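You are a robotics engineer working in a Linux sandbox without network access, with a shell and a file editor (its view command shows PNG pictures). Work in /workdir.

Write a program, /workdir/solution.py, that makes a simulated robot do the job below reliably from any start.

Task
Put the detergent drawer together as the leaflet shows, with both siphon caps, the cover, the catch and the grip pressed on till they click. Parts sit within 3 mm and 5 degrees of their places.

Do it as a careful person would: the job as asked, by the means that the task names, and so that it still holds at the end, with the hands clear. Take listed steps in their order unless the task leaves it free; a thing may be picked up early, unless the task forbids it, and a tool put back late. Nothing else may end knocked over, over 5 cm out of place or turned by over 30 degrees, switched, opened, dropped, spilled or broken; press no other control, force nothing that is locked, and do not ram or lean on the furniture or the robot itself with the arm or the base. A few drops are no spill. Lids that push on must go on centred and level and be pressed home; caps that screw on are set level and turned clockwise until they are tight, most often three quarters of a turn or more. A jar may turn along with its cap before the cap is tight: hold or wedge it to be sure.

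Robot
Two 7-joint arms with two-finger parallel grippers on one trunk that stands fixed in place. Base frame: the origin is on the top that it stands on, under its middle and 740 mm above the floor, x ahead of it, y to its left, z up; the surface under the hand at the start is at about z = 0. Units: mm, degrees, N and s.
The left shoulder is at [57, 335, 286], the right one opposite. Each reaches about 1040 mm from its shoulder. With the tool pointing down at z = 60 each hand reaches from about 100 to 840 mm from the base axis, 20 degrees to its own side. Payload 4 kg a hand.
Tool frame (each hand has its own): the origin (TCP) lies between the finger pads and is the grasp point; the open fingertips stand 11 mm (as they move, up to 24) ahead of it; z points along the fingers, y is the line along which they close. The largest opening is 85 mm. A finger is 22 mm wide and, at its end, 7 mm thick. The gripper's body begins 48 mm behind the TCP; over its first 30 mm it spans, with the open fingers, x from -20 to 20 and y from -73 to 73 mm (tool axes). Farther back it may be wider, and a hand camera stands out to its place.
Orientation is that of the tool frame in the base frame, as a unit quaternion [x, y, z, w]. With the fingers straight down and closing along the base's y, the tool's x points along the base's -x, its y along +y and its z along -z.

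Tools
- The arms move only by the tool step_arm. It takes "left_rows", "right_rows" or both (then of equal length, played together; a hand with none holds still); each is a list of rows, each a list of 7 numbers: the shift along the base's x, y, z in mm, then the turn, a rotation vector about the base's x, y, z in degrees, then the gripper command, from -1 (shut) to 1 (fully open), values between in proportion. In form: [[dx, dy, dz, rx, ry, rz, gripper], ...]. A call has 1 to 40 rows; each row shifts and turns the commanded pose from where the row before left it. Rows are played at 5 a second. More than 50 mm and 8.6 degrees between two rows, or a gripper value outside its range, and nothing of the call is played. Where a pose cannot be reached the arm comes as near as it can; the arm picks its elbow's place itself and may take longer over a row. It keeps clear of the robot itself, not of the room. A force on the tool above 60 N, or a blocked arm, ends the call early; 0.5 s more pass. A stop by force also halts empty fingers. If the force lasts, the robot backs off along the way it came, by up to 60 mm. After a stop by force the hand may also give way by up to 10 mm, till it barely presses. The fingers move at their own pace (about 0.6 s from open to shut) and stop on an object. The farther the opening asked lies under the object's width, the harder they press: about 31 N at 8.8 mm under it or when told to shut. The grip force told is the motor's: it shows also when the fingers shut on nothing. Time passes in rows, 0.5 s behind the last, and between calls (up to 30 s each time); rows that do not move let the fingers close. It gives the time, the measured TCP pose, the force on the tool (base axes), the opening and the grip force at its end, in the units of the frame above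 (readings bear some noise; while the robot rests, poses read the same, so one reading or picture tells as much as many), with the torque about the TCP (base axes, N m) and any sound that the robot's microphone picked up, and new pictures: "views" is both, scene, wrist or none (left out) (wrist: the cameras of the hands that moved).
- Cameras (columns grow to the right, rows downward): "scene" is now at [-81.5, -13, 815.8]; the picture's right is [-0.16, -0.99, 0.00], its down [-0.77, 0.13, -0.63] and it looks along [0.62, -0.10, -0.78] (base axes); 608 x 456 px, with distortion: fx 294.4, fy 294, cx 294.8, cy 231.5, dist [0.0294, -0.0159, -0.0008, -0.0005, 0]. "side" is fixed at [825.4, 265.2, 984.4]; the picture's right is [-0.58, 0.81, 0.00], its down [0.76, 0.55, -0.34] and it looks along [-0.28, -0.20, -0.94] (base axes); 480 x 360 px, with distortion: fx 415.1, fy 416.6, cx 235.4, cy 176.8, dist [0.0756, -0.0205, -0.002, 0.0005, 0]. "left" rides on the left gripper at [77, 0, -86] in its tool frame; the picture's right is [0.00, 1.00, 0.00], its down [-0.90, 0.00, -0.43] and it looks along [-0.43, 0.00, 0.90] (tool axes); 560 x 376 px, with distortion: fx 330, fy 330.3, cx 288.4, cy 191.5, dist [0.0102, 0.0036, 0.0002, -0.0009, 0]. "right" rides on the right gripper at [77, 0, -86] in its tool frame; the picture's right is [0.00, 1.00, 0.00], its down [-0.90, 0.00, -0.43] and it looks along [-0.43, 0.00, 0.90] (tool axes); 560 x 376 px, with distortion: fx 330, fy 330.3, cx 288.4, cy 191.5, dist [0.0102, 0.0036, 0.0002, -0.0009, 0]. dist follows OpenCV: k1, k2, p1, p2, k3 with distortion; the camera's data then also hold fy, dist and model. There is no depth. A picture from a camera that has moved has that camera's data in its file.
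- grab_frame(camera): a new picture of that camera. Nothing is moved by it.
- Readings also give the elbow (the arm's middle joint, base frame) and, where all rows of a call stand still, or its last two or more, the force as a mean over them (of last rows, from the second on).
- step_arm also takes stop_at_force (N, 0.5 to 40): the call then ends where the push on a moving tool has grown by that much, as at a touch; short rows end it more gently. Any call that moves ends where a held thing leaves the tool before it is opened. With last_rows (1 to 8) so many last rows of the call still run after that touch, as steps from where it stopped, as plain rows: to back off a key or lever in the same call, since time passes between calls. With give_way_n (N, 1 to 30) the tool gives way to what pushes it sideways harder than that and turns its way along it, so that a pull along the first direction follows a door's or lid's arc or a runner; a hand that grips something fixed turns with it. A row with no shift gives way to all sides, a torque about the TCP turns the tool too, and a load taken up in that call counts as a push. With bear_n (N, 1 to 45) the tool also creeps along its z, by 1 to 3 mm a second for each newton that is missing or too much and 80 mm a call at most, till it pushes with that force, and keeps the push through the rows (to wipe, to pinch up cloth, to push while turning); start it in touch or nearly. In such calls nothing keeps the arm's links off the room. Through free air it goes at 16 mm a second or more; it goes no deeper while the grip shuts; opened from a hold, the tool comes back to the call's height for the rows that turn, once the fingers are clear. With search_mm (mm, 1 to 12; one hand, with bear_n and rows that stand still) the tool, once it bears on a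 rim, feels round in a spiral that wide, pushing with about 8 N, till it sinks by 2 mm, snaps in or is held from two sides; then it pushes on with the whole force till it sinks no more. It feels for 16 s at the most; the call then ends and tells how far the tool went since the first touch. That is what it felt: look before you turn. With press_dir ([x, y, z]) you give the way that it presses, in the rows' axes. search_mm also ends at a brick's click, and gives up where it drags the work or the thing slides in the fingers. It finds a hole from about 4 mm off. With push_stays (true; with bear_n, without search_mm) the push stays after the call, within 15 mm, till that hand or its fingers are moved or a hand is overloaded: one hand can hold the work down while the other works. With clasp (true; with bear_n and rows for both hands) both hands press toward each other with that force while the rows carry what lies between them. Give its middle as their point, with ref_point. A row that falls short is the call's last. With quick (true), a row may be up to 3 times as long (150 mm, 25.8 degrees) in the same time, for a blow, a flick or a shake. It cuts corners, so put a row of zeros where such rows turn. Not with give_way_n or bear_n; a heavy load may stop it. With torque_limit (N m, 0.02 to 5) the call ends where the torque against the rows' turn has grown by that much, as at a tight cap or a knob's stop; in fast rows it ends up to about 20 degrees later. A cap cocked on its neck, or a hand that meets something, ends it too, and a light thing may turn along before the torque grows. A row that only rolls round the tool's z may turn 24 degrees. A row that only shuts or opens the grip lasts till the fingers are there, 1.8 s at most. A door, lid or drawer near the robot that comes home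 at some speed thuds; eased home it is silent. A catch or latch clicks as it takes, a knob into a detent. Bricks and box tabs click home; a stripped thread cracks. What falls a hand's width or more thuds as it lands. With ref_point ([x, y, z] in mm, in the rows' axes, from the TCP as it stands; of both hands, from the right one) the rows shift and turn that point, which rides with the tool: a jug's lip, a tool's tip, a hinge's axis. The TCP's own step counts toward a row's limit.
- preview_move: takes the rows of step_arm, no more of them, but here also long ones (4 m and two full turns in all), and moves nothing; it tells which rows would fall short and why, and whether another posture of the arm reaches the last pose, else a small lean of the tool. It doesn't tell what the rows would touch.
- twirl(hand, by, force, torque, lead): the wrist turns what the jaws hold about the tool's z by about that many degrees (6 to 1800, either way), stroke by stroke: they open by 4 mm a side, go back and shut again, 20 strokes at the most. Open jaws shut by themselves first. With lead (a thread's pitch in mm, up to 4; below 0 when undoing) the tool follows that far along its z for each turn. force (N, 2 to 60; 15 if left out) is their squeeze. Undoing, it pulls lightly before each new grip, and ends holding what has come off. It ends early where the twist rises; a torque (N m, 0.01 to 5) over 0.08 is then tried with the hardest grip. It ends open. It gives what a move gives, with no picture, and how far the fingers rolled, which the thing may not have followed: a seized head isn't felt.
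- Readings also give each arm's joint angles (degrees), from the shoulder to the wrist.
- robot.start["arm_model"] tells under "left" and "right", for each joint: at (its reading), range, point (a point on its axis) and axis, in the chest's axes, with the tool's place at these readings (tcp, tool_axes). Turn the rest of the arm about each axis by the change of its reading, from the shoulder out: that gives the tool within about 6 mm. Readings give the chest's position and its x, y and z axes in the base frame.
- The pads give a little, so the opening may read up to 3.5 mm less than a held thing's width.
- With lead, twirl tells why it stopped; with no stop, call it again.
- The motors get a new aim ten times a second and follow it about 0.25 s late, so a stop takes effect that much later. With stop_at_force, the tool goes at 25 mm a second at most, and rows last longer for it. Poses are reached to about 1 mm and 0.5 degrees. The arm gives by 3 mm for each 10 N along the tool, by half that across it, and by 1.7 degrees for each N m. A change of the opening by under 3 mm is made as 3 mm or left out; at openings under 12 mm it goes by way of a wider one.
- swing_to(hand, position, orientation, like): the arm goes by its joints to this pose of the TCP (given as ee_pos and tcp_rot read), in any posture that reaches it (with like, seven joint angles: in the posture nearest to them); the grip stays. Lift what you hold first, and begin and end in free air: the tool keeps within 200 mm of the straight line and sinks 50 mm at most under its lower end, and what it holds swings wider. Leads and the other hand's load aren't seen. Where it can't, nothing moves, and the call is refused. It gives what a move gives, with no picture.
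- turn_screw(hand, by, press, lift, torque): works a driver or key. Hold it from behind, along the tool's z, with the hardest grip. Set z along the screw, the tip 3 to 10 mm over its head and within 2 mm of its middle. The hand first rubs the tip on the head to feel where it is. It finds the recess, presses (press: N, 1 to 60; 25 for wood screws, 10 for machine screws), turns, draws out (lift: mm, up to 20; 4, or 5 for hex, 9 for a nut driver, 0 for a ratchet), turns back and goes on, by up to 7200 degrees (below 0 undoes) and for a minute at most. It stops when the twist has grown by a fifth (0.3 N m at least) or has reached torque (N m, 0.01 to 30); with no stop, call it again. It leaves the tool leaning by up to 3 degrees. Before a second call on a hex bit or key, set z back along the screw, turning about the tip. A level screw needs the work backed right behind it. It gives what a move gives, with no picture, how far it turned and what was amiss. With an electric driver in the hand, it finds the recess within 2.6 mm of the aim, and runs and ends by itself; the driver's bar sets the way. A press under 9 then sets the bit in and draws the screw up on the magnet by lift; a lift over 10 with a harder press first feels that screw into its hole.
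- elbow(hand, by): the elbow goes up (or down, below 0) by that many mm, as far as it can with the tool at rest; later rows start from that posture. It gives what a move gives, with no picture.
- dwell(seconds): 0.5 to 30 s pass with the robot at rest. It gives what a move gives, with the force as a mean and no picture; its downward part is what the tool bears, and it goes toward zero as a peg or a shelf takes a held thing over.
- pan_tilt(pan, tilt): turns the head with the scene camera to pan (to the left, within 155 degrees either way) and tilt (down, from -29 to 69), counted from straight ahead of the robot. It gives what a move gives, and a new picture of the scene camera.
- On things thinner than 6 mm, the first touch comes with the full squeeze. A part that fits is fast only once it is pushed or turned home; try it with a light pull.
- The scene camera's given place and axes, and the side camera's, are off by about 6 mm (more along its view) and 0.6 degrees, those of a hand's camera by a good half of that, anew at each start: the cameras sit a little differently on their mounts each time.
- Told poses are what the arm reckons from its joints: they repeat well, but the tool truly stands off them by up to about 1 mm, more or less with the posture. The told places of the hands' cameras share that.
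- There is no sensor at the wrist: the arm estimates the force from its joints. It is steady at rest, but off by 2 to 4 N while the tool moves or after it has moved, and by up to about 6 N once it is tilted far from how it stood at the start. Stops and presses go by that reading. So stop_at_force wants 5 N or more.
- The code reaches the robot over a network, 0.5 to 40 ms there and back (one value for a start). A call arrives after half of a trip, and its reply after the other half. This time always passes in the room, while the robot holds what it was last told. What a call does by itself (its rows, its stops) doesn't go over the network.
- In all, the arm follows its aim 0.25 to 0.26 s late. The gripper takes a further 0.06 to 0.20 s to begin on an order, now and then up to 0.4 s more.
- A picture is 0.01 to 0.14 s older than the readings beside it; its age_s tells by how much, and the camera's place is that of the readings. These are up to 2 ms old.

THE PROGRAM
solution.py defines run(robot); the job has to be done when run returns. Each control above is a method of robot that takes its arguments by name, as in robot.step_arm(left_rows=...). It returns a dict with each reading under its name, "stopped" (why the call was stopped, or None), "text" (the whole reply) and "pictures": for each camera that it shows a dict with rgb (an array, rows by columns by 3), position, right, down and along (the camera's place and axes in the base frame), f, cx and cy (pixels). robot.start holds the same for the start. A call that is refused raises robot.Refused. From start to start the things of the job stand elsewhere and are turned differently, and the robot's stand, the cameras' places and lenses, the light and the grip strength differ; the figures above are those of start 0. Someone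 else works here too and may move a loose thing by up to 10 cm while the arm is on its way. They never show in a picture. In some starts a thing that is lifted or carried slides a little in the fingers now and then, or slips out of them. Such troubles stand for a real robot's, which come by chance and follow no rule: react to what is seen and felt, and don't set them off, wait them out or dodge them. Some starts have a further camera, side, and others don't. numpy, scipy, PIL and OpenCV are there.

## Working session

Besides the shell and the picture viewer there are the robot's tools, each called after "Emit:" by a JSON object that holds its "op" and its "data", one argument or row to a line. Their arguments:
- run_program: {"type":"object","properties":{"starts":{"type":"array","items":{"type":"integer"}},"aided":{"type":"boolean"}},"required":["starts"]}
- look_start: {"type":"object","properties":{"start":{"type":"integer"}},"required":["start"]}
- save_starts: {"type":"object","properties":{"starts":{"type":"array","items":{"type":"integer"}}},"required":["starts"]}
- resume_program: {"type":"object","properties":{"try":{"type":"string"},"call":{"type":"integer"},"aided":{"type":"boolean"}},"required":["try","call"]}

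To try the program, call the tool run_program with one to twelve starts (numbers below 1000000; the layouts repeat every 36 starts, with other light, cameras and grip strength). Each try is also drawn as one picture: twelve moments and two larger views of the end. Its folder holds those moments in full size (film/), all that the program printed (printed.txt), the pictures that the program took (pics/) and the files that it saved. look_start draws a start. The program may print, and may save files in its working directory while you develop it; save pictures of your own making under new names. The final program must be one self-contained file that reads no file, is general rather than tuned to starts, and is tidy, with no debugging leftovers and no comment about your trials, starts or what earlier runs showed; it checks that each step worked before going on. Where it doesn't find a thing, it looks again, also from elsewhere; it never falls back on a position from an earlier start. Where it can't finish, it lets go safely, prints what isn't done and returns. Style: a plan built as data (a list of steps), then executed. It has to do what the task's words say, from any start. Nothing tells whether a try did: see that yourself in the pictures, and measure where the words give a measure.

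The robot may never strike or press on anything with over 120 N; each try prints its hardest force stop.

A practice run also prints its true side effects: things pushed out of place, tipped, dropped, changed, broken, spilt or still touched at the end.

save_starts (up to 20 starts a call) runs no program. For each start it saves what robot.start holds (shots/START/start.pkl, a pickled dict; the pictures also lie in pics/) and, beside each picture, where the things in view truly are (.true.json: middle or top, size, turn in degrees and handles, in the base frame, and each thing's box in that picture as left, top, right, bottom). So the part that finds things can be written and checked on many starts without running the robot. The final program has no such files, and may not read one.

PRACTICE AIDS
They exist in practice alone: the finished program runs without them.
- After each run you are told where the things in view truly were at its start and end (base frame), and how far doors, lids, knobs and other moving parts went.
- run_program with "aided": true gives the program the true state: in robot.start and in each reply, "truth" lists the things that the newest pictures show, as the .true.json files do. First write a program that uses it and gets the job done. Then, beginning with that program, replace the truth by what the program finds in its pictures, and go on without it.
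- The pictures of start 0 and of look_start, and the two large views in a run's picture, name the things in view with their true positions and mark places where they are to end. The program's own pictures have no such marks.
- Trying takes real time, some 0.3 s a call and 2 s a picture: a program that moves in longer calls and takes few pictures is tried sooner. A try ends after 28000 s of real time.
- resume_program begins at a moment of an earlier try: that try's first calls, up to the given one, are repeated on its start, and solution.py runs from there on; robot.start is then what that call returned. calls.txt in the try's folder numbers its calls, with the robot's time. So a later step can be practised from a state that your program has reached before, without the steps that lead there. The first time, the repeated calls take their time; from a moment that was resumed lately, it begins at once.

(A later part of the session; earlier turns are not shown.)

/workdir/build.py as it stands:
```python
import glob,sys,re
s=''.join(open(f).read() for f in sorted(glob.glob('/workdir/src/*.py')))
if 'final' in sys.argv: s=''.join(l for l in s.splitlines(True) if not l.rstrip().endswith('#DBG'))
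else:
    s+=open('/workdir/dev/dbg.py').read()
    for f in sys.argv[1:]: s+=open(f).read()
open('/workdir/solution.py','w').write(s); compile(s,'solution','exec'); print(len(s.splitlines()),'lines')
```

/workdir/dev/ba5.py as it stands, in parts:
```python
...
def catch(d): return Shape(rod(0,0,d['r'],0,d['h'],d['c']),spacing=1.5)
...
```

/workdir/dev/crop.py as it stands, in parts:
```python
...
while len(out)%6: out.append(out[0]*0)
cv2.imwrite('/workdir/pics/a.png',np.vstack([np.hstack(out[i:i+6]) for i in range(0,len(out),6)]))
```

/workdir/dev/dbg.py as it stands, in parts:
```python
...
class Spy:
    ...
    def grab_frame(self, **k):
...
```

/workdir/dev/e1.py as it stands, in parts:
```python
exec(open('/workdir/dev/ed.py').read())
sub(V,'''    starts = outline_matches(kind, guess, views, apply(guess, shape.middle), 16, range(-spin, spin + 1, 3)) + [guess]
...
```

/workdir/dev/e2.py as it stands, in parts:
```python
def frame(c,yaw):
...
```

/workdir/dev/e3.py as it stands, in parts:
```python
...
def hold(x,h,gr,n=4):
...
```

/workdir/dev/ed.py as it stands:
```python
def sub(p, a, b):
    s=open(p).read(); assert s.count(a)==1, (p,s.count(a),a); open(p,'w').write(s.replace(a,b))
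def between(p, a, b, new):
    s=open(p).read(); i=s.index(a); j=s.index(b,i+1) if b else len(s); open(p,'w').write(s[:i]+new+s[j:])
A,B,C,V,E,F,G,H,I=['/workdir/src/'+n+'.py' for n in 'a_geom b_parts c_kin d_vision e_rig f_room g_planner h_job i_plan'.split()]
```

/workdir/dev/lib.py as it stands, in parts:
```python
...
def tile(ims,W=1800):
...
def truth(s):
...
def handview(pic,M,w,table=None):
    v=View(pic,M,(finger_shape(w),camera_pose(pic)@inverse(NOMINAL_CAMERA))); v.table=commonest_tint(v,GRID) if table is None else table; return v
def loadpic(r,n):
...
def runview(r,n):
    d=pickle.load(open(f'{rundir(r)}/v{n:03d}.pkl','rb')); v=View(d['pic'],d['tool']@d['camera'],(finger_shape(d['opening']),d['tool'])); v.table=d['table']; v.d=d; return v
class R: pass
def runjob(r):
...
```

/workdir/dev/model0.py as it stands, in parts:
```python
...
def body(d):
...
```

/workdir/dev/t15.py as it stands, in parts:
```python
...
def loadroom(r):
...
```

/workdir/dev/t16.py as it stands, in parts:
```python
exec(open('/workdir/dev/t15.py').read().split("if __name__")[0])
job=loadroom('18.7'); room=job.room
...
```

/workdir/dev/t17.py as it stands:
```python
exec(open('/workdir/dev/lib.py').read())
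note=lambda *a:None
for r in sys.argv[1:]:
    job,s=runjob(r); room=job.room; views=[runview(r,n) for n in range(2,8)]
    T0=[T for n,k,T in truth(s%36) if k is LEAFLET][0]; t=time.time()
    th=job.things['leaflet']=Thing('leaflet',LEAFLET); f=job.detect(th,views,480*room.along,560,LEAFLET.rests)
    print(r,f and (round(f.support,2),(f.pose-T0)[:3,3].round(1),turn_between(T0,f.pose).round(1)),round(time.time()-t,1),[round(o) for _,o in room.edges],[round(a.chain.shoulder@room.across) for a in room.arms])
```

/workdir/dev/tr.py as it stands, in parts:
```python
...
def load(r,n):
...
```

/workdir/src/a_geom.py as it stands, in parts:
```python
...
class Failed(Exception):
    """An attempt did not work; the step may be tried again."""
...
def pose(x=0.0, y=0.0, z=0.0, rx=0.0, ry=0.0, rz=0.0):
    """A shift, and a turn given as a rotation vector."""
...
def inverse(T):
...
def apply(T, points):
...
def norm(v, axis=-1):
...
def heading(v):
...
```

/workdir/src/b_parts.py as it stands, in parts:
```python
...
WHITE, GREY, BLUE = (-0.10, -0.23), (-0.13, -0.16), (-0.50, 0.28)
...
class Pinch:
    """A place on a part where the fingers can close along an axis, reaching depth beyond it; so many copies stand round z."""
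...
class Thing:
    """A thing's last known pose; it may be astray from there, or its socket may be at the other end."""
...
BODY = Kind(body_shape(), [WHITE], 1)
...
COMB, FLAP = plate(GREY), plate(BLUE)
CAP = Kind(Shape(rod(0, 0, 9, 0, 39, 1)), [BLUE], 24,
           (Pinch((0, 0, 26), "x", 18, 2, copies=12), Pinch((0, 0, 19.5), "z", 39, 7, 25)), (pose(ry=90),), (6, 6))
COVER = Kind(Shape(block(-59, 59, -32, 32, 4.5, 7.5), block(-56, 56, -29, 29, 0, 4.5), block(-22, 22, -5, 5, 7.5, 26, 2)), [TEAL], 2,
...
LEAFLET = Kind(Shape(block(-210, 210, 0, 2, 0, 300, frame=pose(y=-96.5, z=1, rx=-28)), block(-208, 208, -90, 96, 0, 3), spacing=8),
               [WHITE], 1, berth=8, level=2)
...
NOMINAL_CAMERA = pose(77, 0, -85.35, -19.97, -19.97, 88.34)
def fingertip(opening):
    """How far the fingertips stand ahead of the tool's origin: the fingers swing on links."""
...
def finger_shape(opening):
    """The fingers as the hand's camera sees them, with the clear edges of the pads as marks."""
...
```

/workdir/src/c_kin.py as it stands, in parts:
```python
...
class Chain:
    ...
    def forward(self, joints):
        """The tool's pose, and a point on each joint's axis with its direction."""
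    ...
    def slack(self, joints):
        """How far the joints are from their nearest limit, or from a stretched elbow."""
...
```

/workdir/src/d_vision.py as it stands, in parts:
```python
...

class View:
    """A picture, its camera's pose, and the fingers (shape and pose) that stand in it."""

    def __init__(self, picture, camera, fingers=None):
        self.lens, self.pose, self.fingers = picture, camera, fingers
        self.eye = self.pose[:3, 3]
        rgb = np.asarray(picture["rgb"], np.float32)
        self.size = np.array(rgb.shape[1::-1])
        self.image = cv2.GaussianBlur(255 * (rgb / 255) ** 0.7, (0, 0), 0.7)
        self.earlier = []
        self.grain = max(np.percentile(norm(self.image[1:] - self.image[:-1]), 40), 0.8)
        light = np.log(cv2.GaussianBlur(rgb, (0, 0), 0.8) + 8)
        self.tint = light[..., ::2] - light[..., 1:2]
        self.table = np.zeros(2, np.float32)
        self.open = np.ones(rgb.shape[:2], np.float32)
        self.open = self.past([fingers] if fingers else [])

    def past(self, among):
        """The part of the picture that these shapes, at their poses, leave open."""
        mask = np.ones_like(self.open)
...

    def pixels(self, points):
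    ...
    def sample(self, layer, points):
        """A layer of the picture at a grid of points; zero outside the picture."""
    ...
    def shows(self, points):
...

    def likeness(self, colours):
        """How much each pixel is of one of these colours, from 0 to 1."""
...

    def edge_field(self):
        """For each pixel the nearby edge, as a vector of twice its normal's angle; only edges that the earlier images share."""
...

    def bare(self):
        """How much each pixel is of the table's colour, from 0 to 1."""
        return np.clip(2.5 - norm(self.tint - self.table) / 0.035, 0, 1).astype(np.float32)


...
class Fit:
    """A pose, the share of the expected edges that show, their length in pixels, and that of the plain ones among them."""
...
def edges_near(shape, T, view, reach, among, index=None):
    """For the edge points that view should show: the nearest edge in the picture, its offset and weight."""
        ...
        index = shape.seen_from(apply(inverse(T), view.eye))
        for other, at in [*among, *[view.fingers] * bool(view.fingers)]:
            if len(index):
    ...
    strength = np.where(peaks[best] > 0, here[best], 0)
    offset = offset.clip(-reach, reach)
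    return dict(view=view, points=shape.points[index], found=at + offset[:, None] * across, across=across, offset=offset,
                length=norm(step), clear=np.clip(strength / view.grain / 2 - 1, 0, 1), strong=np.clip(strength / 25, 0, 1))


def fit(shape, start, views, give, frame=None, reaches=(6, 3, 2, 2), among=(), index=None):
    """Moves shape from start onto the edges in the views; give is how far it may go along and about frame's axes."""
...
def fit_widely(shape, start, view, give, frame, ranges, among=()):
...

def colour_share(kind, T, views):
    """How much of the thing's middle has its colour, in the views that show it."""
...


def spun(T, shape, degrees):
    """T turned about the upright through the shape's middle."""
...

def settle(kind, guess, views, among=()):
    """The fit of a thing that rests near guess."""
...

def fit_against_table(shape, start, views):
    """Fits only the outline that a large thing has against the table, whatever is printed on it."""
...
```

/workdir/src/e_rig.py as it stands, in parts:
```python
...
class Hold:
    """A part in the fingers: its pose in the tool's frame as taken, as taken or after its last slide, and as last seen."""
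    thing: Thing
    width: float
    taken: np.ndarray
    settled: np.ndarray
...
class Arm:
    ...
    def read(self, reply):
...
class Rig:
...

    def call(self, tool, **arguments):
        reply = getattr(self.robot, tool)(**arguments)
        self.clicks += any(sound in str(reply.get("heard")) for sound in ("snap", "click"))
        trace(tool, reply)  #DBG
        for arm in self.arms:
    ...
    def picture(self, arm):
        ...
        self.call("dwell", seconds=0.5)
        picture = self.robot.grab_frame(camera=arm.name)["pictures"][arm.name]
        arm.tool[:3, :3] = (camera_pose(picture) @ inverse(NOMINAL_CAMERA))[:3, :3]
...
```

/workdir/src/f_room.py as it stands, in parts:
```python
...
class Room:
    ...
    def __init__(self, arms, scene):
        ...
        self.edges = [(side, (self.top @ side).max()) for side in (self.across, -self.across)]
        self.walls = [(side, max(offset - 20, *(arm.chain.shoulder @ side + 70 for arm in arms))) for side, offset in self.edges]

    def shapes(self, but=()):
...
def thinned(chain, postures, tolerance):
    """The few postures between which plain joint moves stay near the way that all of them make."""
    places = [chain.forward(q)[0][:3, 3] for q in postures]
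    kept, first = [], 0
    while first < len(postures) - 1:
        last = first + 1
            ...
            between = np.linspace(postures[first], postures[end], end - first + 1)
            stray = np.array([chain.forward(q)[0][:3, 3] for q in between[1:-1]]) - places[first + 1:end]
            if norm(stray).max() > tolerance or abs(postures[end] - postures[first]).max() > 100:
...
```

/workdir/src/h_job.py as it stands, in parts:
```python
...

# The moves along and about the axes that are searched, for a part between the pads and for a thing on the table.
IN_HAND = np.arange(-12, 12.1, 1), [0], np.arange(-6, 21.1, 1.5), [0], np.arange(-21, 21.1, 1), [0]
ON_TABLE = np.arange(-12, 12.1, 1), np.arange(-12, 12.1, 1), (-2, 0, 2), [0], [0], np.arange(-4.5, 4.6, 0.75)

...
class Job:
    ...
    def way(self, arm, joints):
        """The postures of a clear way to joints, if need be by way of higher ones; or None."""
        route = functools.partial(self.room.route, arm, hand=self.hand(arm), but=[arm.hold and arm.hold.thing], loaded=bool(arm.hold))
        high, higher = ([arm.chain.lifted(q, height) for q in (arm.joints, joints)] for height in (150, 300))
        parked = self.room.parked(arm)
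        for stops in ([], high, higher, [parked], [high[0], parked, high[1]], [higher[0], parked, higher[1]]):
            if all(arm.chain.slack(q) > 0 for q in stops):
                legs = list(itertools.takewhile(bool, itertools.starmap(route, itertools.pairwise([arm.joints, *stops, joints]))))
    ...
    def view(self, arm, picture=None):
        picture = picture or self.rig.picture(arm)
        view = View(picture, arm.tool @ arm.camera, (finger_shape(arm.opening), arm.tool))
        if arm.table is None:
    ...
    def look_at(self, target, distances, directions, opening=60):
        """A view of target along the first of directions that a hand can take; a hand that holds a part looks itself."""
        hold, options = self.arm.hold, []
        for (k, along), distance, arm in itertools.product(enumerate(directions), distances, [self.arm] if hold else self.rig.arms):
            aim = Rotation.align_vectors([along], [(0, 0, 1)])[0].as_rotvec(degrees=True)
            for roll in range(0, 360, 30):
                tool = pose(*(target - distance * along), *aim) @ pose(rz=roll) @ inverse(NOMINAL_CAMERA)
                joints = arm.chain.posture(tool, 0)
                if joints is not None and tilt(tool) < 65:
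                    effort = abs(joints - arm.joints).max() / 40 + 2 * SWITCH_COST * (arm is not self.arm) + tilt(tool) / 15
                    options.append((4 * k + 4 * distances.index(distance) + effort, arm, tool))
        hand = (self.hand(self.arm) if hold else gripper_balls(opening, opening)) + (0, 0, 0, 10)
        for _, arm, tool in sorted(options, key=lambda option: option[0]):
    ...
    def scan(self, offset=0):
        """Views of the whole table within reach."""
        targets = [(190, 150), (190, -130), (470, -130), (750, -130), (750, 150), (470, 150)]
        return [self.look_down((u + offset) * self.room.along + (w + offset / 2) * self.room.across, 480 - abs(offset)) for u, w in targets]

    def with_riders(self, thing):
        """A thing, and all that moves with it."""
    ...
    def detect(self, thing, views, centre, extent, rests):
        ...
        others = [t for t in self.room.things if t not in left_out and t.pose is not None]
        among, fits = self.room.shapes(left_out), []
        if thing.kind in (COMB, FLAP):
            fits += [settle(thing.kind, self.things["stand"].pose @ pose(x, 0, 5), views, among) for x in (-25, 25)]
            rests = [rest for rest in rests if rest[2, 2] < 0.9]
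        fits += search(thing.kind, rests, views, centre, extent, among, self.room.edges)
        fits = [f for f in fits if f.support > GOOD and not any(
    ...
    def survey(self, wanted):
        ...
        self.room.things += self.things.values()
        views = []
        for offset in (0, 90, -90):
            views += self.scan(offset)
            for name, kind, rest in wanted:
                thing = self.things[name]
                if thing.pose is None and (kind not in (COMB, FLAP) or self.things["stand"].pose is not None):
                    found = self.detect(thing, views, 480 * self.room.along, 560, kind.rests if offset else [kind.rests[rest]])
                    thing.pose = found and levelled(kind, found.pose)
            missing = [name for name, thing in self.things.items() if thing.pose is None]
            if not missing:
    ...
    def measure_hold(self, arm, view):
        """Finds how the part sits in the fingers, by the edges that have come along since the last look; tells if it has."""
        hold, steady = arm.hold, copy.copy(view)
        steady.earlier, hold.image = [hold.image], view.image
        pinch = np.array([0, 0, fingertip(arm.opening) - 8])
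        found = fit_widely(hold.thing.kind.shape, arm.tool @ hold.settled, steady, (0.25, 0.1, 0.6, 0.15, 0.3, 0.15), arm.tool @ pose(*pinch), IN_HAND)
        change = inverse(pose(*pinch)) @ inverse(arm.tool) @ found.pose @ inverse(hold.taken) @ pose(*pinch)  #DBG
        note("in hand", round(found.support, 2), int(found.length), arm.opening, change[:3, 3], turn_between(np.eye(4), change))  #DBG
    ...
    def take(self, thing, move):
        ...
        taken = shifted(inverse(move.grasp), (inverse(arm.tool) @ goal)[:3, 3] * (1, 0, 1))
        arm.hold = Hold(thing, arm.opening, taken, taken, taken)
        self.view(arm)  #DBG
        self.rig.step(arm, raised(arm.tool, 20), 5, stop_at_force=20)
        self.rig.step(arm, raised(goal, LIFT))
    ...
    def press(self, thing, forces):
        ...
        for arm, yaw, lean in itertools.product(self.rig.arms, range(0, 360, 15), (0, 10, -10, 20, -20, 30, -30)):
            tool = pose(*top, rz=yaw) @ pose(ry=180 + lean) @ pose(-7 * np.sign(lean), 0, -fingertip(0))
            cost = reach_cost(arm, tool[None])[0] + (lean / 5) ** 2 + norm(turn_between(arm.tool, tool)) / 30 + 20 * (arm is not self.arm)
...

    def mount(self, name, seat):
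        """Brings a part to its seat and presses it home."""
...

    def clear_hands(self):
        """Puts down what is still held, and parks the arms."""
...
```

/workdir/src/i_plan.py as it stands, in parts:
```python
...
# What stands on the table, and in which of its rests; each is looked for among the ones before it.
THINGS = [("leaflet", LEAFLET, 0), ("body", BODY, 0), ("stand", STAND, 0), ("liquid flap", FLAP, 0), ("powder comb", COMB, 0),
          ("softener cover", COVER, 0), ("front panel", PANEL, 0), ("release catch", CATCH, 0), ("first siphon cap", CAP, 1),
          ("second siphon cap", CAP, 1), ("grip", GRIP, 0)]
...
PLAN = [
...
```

```bash
cd /workdir && cp -r src bak/src_05 && cat > dev/e5.py <<'EOF'
exec(open('/workdir/dev/ed.py').read())
# --- vision
between(V,'class View:','    def past(self','''class View:
    """A picture, its camera's pose, and the shapes (with their poses) that ride along in it: the fingers, then their load."""

    def __init__(self, picture, camera, own=()):
        self.lens, self.pose, self.own = picture, camera, own
        self.eye = self.pose[:3, 3]
        rgb = np.asarray(picture["rgb"], np.float32)
        self.size = np.array(rgb.shape[1::-1])
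        self.image = cv2.GaussianBlur(255 * (rgb / 255) ** 0.7, (0, 0), 0.7)
        self.earlier, self.likenesses = [], {}
        self.grain = max(np.percentile(norm(self.image[1:] - self.image[:-1]), 40), 0.8)
        rgb = cv2.GaussianBlur(rgb, (0, 0), 0.8)
        self.light, self.clipped = np.log(rgb + 8), rgb > 245
        self.tint = self.light[..., ::2] - self.light[..., 1:2]
        self.table = np.zeros(2, np.float32)
        self.open = np.ones(rgb.shape[:2], np.float32)
        self.open = self.past(own)

''')
between(V,'    def likeness(self','    def edge_field','''    def tint_near(self, colour):
        """The pixels' tints less the table's, an overexposed channel being taken as bright as that colour would make it."""
        wanted = np.float32(np.insert(self.table + colour, 1, 0))
        excess = self.light - wanted
        light = self.light + self.clipped * np.minimum(excess.max(-1, keepdims=True) - excess, 0.35)
        return np.where(self.clipped.all(-1, keepdims=True), np.float32(WHITE), light[..., ::2] - light[..., 1:2] - self.table)

    def likeness(self, colours):
        """How much each pixel is of one of these colours, from 0 to 1."""
        for red, blue in set(colours) - set(self.likenesses):
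            tint = self.tint_near((red, blue))
            along, across = (tint @ np.float32(axis) / (red * red + blue * blue) for axis in ((red, blue), (-blue, red)))
            self.likenesses[red, blue] = np.minimum(np.minimum(along - 0.35, 1.8 - along) / 0.25, (0.45 - abs(across)) / 0.15).clip(0, 1)
        return np.max([self.likenesses[colour] for colour in colours], 0)

''')
sub(V,'2.5 - norm(self.tint - self.table) / 0.035','2.5 - norm(self.tint_near((0, 0))) / 0.035')
sub(V,'[*among, *[view.fingers] * bool(view.fingers)]','[*among, *view.own]')
sub(V,'''    offset = offset.clip(-reach, reach)
    return dict(view=view, points=shape.points[index], found=at + offset[:, None] * across, across=across, offset=offset,
                length=norm(step), clear=np.clip(strength / view.grain / 2 - 1, 0, 1), strong=np.clip(strength / 25, 0, 1))''',
'''    washed_out = profiles[:, 0, abs(np.arange(profiles.shape[2]) - 2 * reach - 2) < 4].mean(-1).min(1) > 243
    return dict(view=view, points=shape.points[index], found=at + offset.clip(-reach, reach)[:, None] * across, across=across,
                length=norm(step) * np.where(washed_out, 0.2, 1), clear=np.clip(strength / view.grain / 2 - 1, 0, 1),
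                strong=np.clip(strength / 25, 0, 1))''')
between(V,'def colour_share','def spun','''def colour_share(kind, T, views, among):
    """How much of the thing's middle has its colour, where the views show it."""
    inner = apply(T, (kind.shape.points + kind.shape.middle) / 2)
    like = np.concatenate([view.sample(view.likeness(kind.colours), inner[None])[0][view.shows(inner)] for view in views])
    return like.mean() if len(like) else 0.0


'''.replace(', among',''))
between(V,'def settle(','def fit_against_table','''def settle(kind, guess, views, among=(), riders=()):
    """The fit of a thing that rests near guess; riders are shapes that sit on it, with their poses in its frame."""
    shape = kind.shape
    views = [view for view in views if view.shows(apply(guess, shape.points)).mean() > 0.25]
    if not views:
        return Fit(guess, 0.0, 0.0)
    spin = 0 if kind.turns > 2 and abs(guess[2, 2]) > 0.9 else 12
    if kind is LEAFLET:
        starts = [fit_against_table(shape, guess, views)]
    else:
        starts = outline_matches(kind, guess, views, apply(guess, shape.middle), 16, range(-spin, spin + 1, 3)) + [guess]
    give, among = (8, 8, 1 if shape.radius > 50 else 0.2, 0.3, 0.3, spin + 0.1), [*among, *[(rider, starts[0] @ T) for rider, T in riders]]
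    found = max((fit(shape, T, views, give, among=among) for T in starts), key=lambda f: f.score)
    if len(views) > 1:
        each = [fit(shape, found.pose, [view], (2, 2, 1, 0.3, 0.3, 0.5), reaches=(3, 2), among=among) for view in views]
        length = sum(f.length for f in each)
        found = Fit(found.pose, sum(f.support * f.length for f in each) / max(length, 1), length)
    return found if colour_share(kind, found.pose, views) > max(0.2, 1.15 - found.support) else Fit(guess, 0.0, 0.0)


def search(kind, rests, views, centre, extent, among, bounds, riders=()):
    """All fits of a kind of thing that rests within extent of centre."""
    fits = []
    for rest in rests:
        upright = abs(rest[2, 2]) > 0.9
        yaws = [0] if upright and kind.turns > 2 else range(0, 180, 10)
        for T in outline_matches(kind, rest, views, centre, extent, yaws, 4, among, bounds):
            for turn in (0,) if upright and kind.turns > 1 else (0, 180):
                fits.append(settle(kind, spun(T, kind.shape, turn), views, among, riders))
    return fits


''')
# --- job
sub(H,'''        view = View(picture, arm.tool @ arm.camera, (finger_shape(arm.opening), arm.tool))''',
'''        load = [(arm.hold.thing.kind.shape, arm.tool @ arm.hold.seen)] if arm.hold else []
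        view = View(picture, arm.tool @ arm.camera, [(finger_shape(arm.opening), arm.tool), *load])''')
sub(H,'''        hold, options = self.arm.hold, []
''','''        hold, options = self.arm.hold, []
        camera = NOMINAL_CAMERA @ pose(ry=22 * bool(hold))
''')
sub(H,'a hand that holds a part looks itself.','a hand with a part looks past it.')
sub(H,'@ pose(rz=roll) @ inverse(NOMINAL_CAMERA)','@ pose(rz=roll) @ inverse(camera)')
sub(H,'''tilt(tool) / 15
                    options''','''tilt(tool) / 15
                    effort += max(abs(joints - self.room.parked(arm))[0] - 70, 0) / 8
                    options''')
sub(H,'''        among, fits = self.room.shapes(left_out), []
''','''        among, fits = self.room.shapes(left_out), []
        riders = [(part.kind.shape, inverse(thing.pose) @ part.pose) for part in self.with_riders(thing)[1:] if part in self.seats]
''')
sub(H,'among, self.room.edges)','among, self.room.edges, riders)')
sub(H,'''        hold, steady = arm.hold, copy.copy(view)
        steady.earlier, hold.image = [hold.image], view.image
        pinch = np.array([0, 0, fingertip(arm.opening) - 8])
        found = fit_widely(hold.thing.kind.shape, arm.tool @ hold.settled, steady, (0.25, 0.1, 0.6, 0.15, 0.3, 0.15), arm.tool @ pose(*pinch), IN_HAND)
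''','''        hold, steady = arm.hold, View(view.lens, view.pose, view.own[:1])
        steady.earlier, hold.image = [hold.image], view.image
        pinch, downs = np.array([0, 0, fingertip(arm.opening) - 8]), (hold.down, heading(-arm.tool[2, [2, 0]]))
        aside = round(1 + 12 * np.sin(np.radians(np.ptp(downs) / 2)))
        slides = range(-aside, aside + 1), [0], np.arange(-3, 21.1, 1.5), [0], np.arange(-21, 21.1, 1.5), [0]
        found = fit_widely(hold.thing.kind.shape, arm.tool @ hold.settled, steady, (0.25, 0.1, 0.6, 0.15, 0.3, 0.15),
                           arm.tool @ pose(*pinch, ry=np.mean(downs)), slides)
''')
sub(H,'''# The moves along and about the axes that are searched, for a part between the pads and for a thing on the table.
IN_HAND = np.arange(-12, 12.1, 1), [0], np.arange(-6, 21.1, 1.5), [0], np.arange(-21, 21.1, 1), [0]
''','''# The moves along and about the axes that are searched for a thing on the table.
''')
sub(H,'''Hold(thing, arm.opening, taken, taken, taken)
        self.view(arm)  #DBG
''','''Hold(thing, arm.opening, heading(-arm.tool[2, [2, 0]]), taken, taken, taken)
''')
sub(E,'''    """A part in the fingers: its pose in the tool's frame as taken, as taken or after its last slide, and as last seen."""
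    thing: Thing
    width: float
''','''    """A part in the fingers, with its pose in the tool's frame as taken, after its last slide, and as last seen.

    It slides the way that it is pulled; down is that way's angle about the tool's y when it was taken.
    """
    thing: Thing
    width: float
    down: float
''')
sub(H,'pose(-7 * np.sign(lean), 0,','pose(10 * np.sign(lean), 0,')
sub(H,'''            if all(arm.chain.slack(q) > 0 for q in stops):''','''            if all(arm.chain.slack(q) > 0 and self.room.arm_gap(arm, q, hand, load) > 0 for q in stops):''')
sub(H,'''        route = functools.partial(self.room.route, arm, hand=self.hand(arm), but=[arm.hold and arm.hold.thing], loaded=bool(arm.hold))
''','''        hand, load = self.hand(arm), [arm.hold and arm.hold.thing]
        route = functools.partial(self.room.route, arm, hand=hand, but=load, loaded=bool(arm.hold))
''')
sub(F,'max(offset - 20,','max(offset - 35,')
sub(F,'''    places = [chain.forward(q)[0][:3, 3] for q in postures]
    kept, first = [], 0
''','''    def marks(joints):
        tool, points, _ = chain.forward(joints)
        return tool[:3, 3], points[3] / 2, points[5] / 2

    places, kept, first = [marks(q) for q in postures], [], 0
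''')
sub(F,'np.array([chain.forward(q)[0][:3, 3] for q in between[1:-1]])','np.array([marks(q) for q in between[1:-1]])')
sub(F,'stay near the way that all of them make."""','stay near the way that all of them make (elbow and wrist less so)."""')
sub(B,'Pinch((0, 0, 26), "x", 18, 2, copies=12)','Pinch((0, 0, 26), "x", 18, 7, copies=12)')
EOF
python dev/e5.py && sed -i "s/(finger_shape(w),camera_pose(pic)@inverse(NOMINAL_CAMERA)))/[(finger_shape(w),camera_pose(pic)@inverse(NOMINAL_CAMERA))])/; s/(finger_shape(d\['opening'\]),d\['tool'\]))/[(finger_shape(d['opening']),d['tool'])])/" dev/lib.py && grep -n "fingers" src/d_vision.py src/h_job.py | grep -v '"""' | head; cat dev/t15.py; cat > dev/t19.py <<'EOF'
exec(open('/workdir/dev/lib.py').read())
r='17.3'; job,s=runjob(r); room=job.room; views=[runview(r,n) for n in range(2,8)]
for f in search(LEAFLET,LEAFLET.rests,views,480*room.along,560,room.shapes(),room.edges): print(round(f.support,2),round(f.length),f.pose[:3,3],heading(f.pose[:,0]))
print([ (T[:3,3],heading(T[:,0])) for n,k,T in truth(3) if k is LEAFLET])
EOF
python dev/t19.py
```

```text
src/d_vision.py:187:    view, fingers = View(picture, NOMINAL_CAMERA), finger_shape(opening)
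src/d_vision.py:188:    marks = np.flatnonzero(fingers.marked)
src/d_vision.py:193:    seen = view.sample(slope, fingers.points[marks] + shifts[:, None]).mean(1)
src/d_vision.py:194:    found = fit(fingers, pose(*shifts[seen.argmax()]), [view], (5, 5, 5, 0.3, 0.3, 0.3), view.pose, (3, 2, 2), index=marks)
src/h_job.py:87:            self.rig.set_fingers(arm, opening)
src/h_job.py:96:            self.rig.set_fingers(arm, opening)
src/h_job.py:291:            self.rig.set_fingers(arm, 0)
src/h_job.py:304:        self.rig.set_fingers(arm, min(arm.opening + spread, 85))
src/h_job.py:333:                raise Failed(f"the {hold.thing.name} has slid in the fingers")
exec(open('/workdir/dev/lib.py').read())
def loadroom(r):
    job,s=runjob(r); fc,th,walls=pickle.load(open(rundir(r)+'/room.pkl','rb')); K={n:k for n,k,_ in THINGS}
    job.room.from_clutter=fc.astype(float); job.room.walls=walls
    for n,T in th:
        if n in K: job.things[n]=Thing(n,K[n],T); job.room.things.append(job.things[n])
    return job
if __name__=='__main__':
  for r in sys.argv[1:]:
    job=loadroom(r)
    for arm in job.rig.arms: arm.joints=job.room.parked(arm); arm.tool=arm.chain.forward(arm.joints)[0]
    for _,name,seat in PLAN[1:-1]:
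        thing=job.things[name]
        while thing not in job.seats:
            t=time.time()
            move=Planner(job.room,thing,job.things[seat.on],seat,job.arm,[]).next_move(); arm=move.arm; t1=time.time()-t
            if arm is not job.arm:
                w=job.way(job.arm,job.room.parked(job.arm)); assert w; job.arm.joints=job.room.parked(job.arm); job.arm=arm
            arm.opening=arm.asked=min(move.width+SPREAD,85)
            w0=job.way(arm,move.take.back)
            arm.joints=move.take.up; arm.opening=move.width; arm.asked=0; tk=inverse(move.grasp); arm.hold=Hold(thing,move.width,tk,tk,tk)
            w=job.way(arm,move.leave.up)
            P=np.array([arm.chain.forward(q)[0][:3,3] for q in [arm.joints]+(w or [])])
            print(name,arm.name,move.seated,'legs',w0 and len(w0),w and len(w),'zmax',P[:,2].max().round(),'ends',P[0].round(),P[-1].round(),'len',norm(np.diff(P,axis=0)).sum().round(),'dq',abs(move.leave.up-arm.joints).max().round(),round(t1,1),round(time.time()-t-t1,1))
            arm.hold=None; arm.joints=move.leave.back; thing.pose=move.target; arm.opening=arm.asked=move.width+8
            if move.seated: job.seats[thing]=seat
0.81 1607 [687.04 142.38  -0.48] 55.85375370291108
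1.0 740 [685.94 140.21   0.42] -124.26029304639282
0.0 0 [443.25 383.6    0.  ] 40.0
0.0 0 [443.57 383.22   0.  ] -140.00000000000003
0.37 1016 [635.55  -8.47  -0.02] 129.77693771415835
0.39 873 [666.28 -51.28   0.01] -51.81741639548394
0.0 0 [303.29 303.63   0.  ] 29.999999999999996
0.0 0 [303.54 303.19   0.  ] -150.00000000000003
[(array([685. , 141. ,   0.5]), np.float64(-124.0))]
```

```bash
cd /workdir && cat > dev/e6.py <<'EOF'
exec(open('/workdir/dev/ed.py').read())
sub(V,'''                fits.append(settle(kind, spun(T, kind.shape, turn), views, among, riders))
''','''                guess = spun(T, kind.shape, turn)
                if kind is not LEAFLET or guess[:3, 1] @ (guess[:3, 3] - centre) > 0:    # it leans back from the work
                    fits.append(settle(kind, guess, views, among, riders))
''')
between(H,'        targets = [(190, 150)','    def with_riders','''        views = []
        for u, w in ((190, 150), (190, -130), (470, -130), (750, -130), (750, 150), (470, 150)):
            with contextlib.suppress(Failed):
                views.append(self.look_down((u + offset) * self.room.along + (w + offset / 2) * self.room.across, 480 - abs(offset)))
        if not views:
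            raise Failed("no hand can look at the table")
        return views

''')
sub(E,'''    def call(self, tool, **arguments):
        reply = getattr(self.robot, tool)(**arguments)
        self.clicks += any(sound in str(reply.get("heard")) for sound in ("snap", "click"))
''','''    def listen(self, reply):
        self.clicks += any(sound in str(reply.get("heard")) for sound in ("snap", "click"))
        return reply

    def call(self, tool, **arguments):
        reply = self.listen(getattr(self.robot, tool)(**arguments))
''')
sub(E,'self.robot.grab_frame(camera=arm.name)["pictures"]','self.listen(self.robot.grab_frame(camera=arm.name))["pictures"]')
between(H,'    def mount(self','    def clear_hands','''    def press_home(self, thing, height, clicks):
        """Presses a part that is in its guide till it has clicked, or stands at its height if it has no catch."""
        if not self.seats[thing].click:
            if height > 2.5:
                height = self.press(thing, PRESS_FORCES[:1])
            return abs(height) < 5 and self.in_seat(thing)
        for _ in range(3):
            if self.rig.clicks == clicks:
                height = self.press(thing, PRESS_FORCES)
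            if self.rig.clicks > clicks:
                return True
            self.avoid.append((self.arm, self.arm.tool))
            if not self.in_seat(thing):
                return False
        print(f"The {thing.name} is in its seat and was pressed with {PRESS_FORCES[-1]} N, but no click was heard.")
        return True

    def mount(self, name, seat):
        """Brings a part to its seat and presses it home."""
        thing, clicks, height = self.things[name], self.rig.clicks, 0
        self.avoid = []
        for attempt in range(ATTEMPTS):
            try:
                if attempt:
                    self.back_off()
                for other in self.things.values():
                    if other.astray:
                        self.relocate(other)
                for _ in range(3):
                    if thing not in self.seats:
                        height = self.carry(thing, seat)
                if thing not in self.seats:
                    raise Failed(f"the {name} has not got to its seat")
                if self.press_home(thing, height, clicks):
                    return
                del self.seats[thing]
                raise self.miss(thing, "is not home")
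            except Failed as failure:
                note("TROUBLE", failure)  #DBG
                if attempt == ATTEMPTS - 1:
                    raise

''')
EOF
python dev/e6.py; sed -i 's/Hold(thing,move.width,tk,tk,tk)/Hold(thing,move.width,0,tk,tk,tk)/' dev/t15.py
cat > dev/t20.py <<'EOF'
exec(open('/workdir/dev/t15.py').read().split("if __name__")[0])
note=lambda *a:print('   ',*a)
job=loadroom('18.16'); T=job.things; body=T['body']
for _,name,seat in PLAN[1:5]: job.seats[T[name]]=seat
job.put(body,body.pose)
for n in (53,54,59,60,119):
    v=runview('18.16',n); d=v.d
    if d['load']: T[d['load']].pose=d['tool']@d['held']
    if n==119: job.seats[T['softener cover']]=PLAN[5][2]; job.put(body,body.pose)
    try: job.measure(body,v)
    except Failed as e: print(e)
for ns in ((120,),(121,)):
    t=time.time(); job.detect(body,[runview('18.16',n) for n in ns],body.middle*(1,1,0),130,BODY.rests); print(time.time()-t)
cap=Thing('cap',CAP,pose(300.5,229.8,0))
for n in (41,42,43,50):
    f=settle(CAP,cap.pose,[runview('18.16',n)]); print(n,f.support,f.pose[:3,3])
job=loadroom('18.11')
for n in (8,10,11):
    f=settle(COMB,job.things['powder comb'].pose,[runview('18.11',n)]); print(n,f.support,colour_share(COMB,f.pose,[runview('18.11',n)]))
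EOF
python dev/t20.py; python dev/t17.py 17.3 18.14 18.17 18.16; python dev/t15.py 18.7 18.16 | cut -c1-150
```

```text
    measure body 0.65 2614 [ 1.14 -0.87 -0.2 ] [-0.16  0.26  0.59]
    measure body 0.62 2391 [ 0.14  0.12 -0.09] [-0.02  0.15 -0.01]
    measure body 0.85 1096 [-0.2   2.98  0.89] [0.22 0.01 0.08]
    measure body 0.58 1203 [-0.05 -0.05  0.01] [ 0.05 -0.16 -0.05]
the body is not where it was
    measure body 0.6 1303 [-0.3   0.69  0.21] [ 0.14 -0.03 -0.01]
    detect body []
0.46289753913879395
    detect body [(0.65, 452, array([225., 413.,  26.]))]
2.0314135551452637
41 0.9746078358509458 [301.57 228.05   0.  ]
42 0.972413810585946 [301.57 228.03   0.01]
43 0.8988631379809612 [301.29 229.3   -0.03]
50 0.6329757471916669 [301.55 227.23  -0.05]
8 0.8303455562514385 0.47554183
10 0.7889516023450178 0.4643547
11 0.7516702070845689 0.4435562
17.3 (np.float64(1.0), array([ 0.9, -0.8, -0.1]), array([-0.3,  0.2, -0.3])) 1.5 [349, 541] [191, -276]
18.14 (np.float64(0.93), array([ 0.6, -1.7, -0.9]), array([-0.1, -0.5,  0.6])) 1.8 [971, 494] [331, -329]
18.17 (np.float64(0.93), array([-0.9,  0.3, -1.8]), array([ 0.1, -0. ,  0.5])) 1.6 [397, 481] [191, -276]
18.16 (np.float64(0.87), array([ 1.3,  0.4, -1.9]), array([ 0.2, -0.1,  0. ])) 1.5 [349, 523] [191, -276]
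powder comb left True legs 1 3 zmax 182.0 ends [759.  44. 152.] [617.  47. 153.] len 166.0 dq 91.0 0.8 0.3
liquid flap left True legs 1 2 zmax 154.0 ends [712.  36. 153.] [606. 164. 154.] len 167.0 dq 82.0 0.9 0.1
first siphon cap left False legs 3 3 zmax 101.0 ends [527. -53. 101.] [494. -78. 101.] len 41.0 dq 258.0 6.4 0.2
first siphon cap left True legs 3 5 zmax 143.0 ends [476. -89. 100.] [554.  43. 116.] len 179.0 dq 115.0 5.6 0.3
second siphon cap right False legs 1 4 zmax 105.0 ends [819. -71. 103.] [502. -74. 105.] len 317.0 dq 146.0 2.1 0.4
second siphon cap left True legs 3 6 zmax 141.0 ends [476. -89. 100.] [548.  99. 116.] len 218.0 dq 114.0 5.1 0.5
softener cover left True legs 2 3 zmax 155.0 ends [626. -86. 111.] [553.  53. 131.] len 179.0 dq 94.0 1.2 0.1
release catch right True legs 1 3 zmax 146.0 ends [ 729. -129.  103.] [540. 173. 120.] len 368.0 dq 29.0 1.2 0.6
front panel left True legs 2 3 zmax 160.0 ends [278.  57. 155.] [566. 253. 160.] len 348.0 dq 43.0 2.4 0.6
grip left True legs 2 2 zmax 150.0 ends [405. -43. 102.] [566. 253. 150.] len 341.0 dq 57.0 0.8 0.2
powder comb left True legs 1 4 zmax 184.0 ends [470. 536. 153.] [286. 352. 154.] len 272.0 dq 51.0 0.4 0.3
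liquid flap left True legs 1 2 zmax 154.0 ends [429. 508. 153.] [232. 464. 154.] len 201.0 dq 75.0 0.5 0.1
first siphon cap left False legs 2 2 zmax 103.0 ends [624. 313. 101.] [460. 395. 103.] len 184.0 dq 163.0 3.0 0.2
first siphon cap left True legs 3 4 zmax 143.0 ends [460. 416. 100.] [241. 299. 116.] len 263.0 dq 141.0 2.9 0.2
second siphon cap left True legs 2 3 zmax 141.0 ends [355. 138. 102.] [219. 346. 115.] len 264.0 dq 151.0 4.0 0.2
softener cover right True legs 1 3 zmax 152.0 ends [479. 269. 109.] [223. 336. 131.] len 277.0 dq 98.0 0.3 0.3
release catch right True legs 2 3 zmax 140.0 ends [396.  83. 103.] [172. 442. 122.] len 446.0 dq 73.0 0.4 0.6
front panel left True legs 3 3 zmax 188.0 ends [191. 113. 155.] [169. 529. 162.] len 494.0 dq 121.0 0.5 1.1
grip left True legs 2 6 zmax 152.0 ends [266. -28. 102.] [169. 529. 152.] len 568.0 dq 114.0 0.3 0.3
```

```bash
cd /workdir && cat > dev/t21.py <<'EOF'
exec(open('/workdir/dev/t15.py').read().split("if __name__")[0])
note=lambda *a:None
def show(v,shape,T,among,f=2):
    e=edges_near(shape,T,v,2,among); im=cv2.resize(np.asarray(v.lens['rgb'])[...,::-1],None,fx=f,fy=f,interpolation=cv2.INTER_CUBIC)
    at=v.pixels(apply(T,e['points'])); off=abs(((at-e['found'])*e['across']).sum(1))
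    for p,c,o in zip(at,e['clear'],off): cv2.circle(im,tuple(((p+.5)*f).astype(int)),2,(0,0,255) if c<0.5 else (255,0,255) if o>0.9 else (0,200,0),-1)
    print('grain',v.grain); return im
job=loadroom('18.16'); T=job.things; body=T['body']
for _,name,seat in PLAN[1:5]: job.seats[T[name]]=seat
job.put(body,body.pose); ims=[]
for n in (54,60):
    v=runview('18.16',n); d=v.d
    if d['load']: T[d['load']].pose=d['tool']@d['held']
    sh=BODY.shape; f=fit_widely(sh,body.pose,v,(3,3,1.5,.4,.4,2),body.pose@pose(*sh.middle),ON_TABLE,job.room.shapes([body])); ims.append(show(v,sh,f.pose,job.room.shapes([body]))[:,200:1100])
cv2.imwrite('pics/a.png',tile(ims))
EOF
python dev/t21.py
```

```text
grain 0.94544345
grain 0.8
```

View /workdir/pics/a.png

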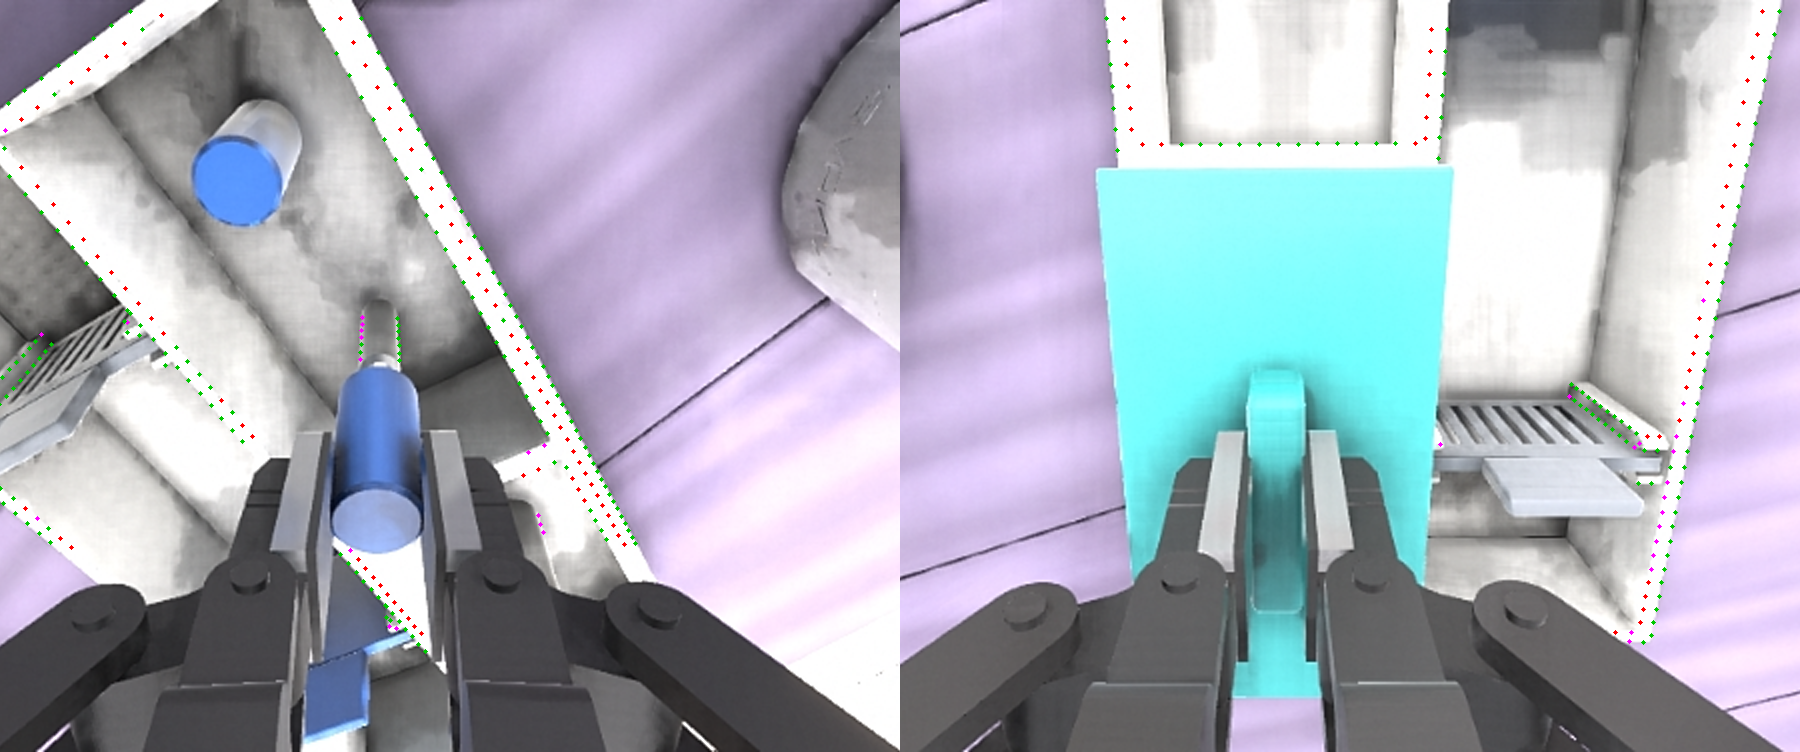

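```bash
cd /workdir && python - <<'EOF'
exec(open('/workdir/dev/ed.py').read())
sub(V,'profiles[:, 0, abs(np.arange(profiles.shape[2]) - 2 * reach - 2) < 4].mean(-1).min(1) > 243','profiles[0, :, 2 * reach:2 * reach + 5].mean(-1).min(1) > 243')
EOF
python dev/t20.py | head -12; python build.py && python -c "import solution"
```

```text
    measure body 0.84 1888 [ 1.14 -0.91 -0.23] [-0.22  0.25  0.59]
    measure body 0.84 1646 [ 0.14  0.15 -0.03] [ 0.01  0.13 -0.01]
    measure body 0.93 966 [-0.21  3.01  0.87] [0.25 0.03 0.09]
    measure body 0.84 808 [-0.03 -0.07 -0.01] [ 0.03 -0.18 -0.05]
    measure body 0.84 775 [-0.31  0.93  0.25] [ 0.    0.02 -0.09]
    detect body []
0.514725923538208
    detect body [(0.71, 495, array([225., 413.,  26.]))]
1.5934970378875732
41 0.9746078358509458 [301.57 228.05   0.  ]
42 0.972413810585946 [301.57 228.03   0.01]
43 0.8988631379809612 [301.29 229.3   -0.03]
1708 lines
```

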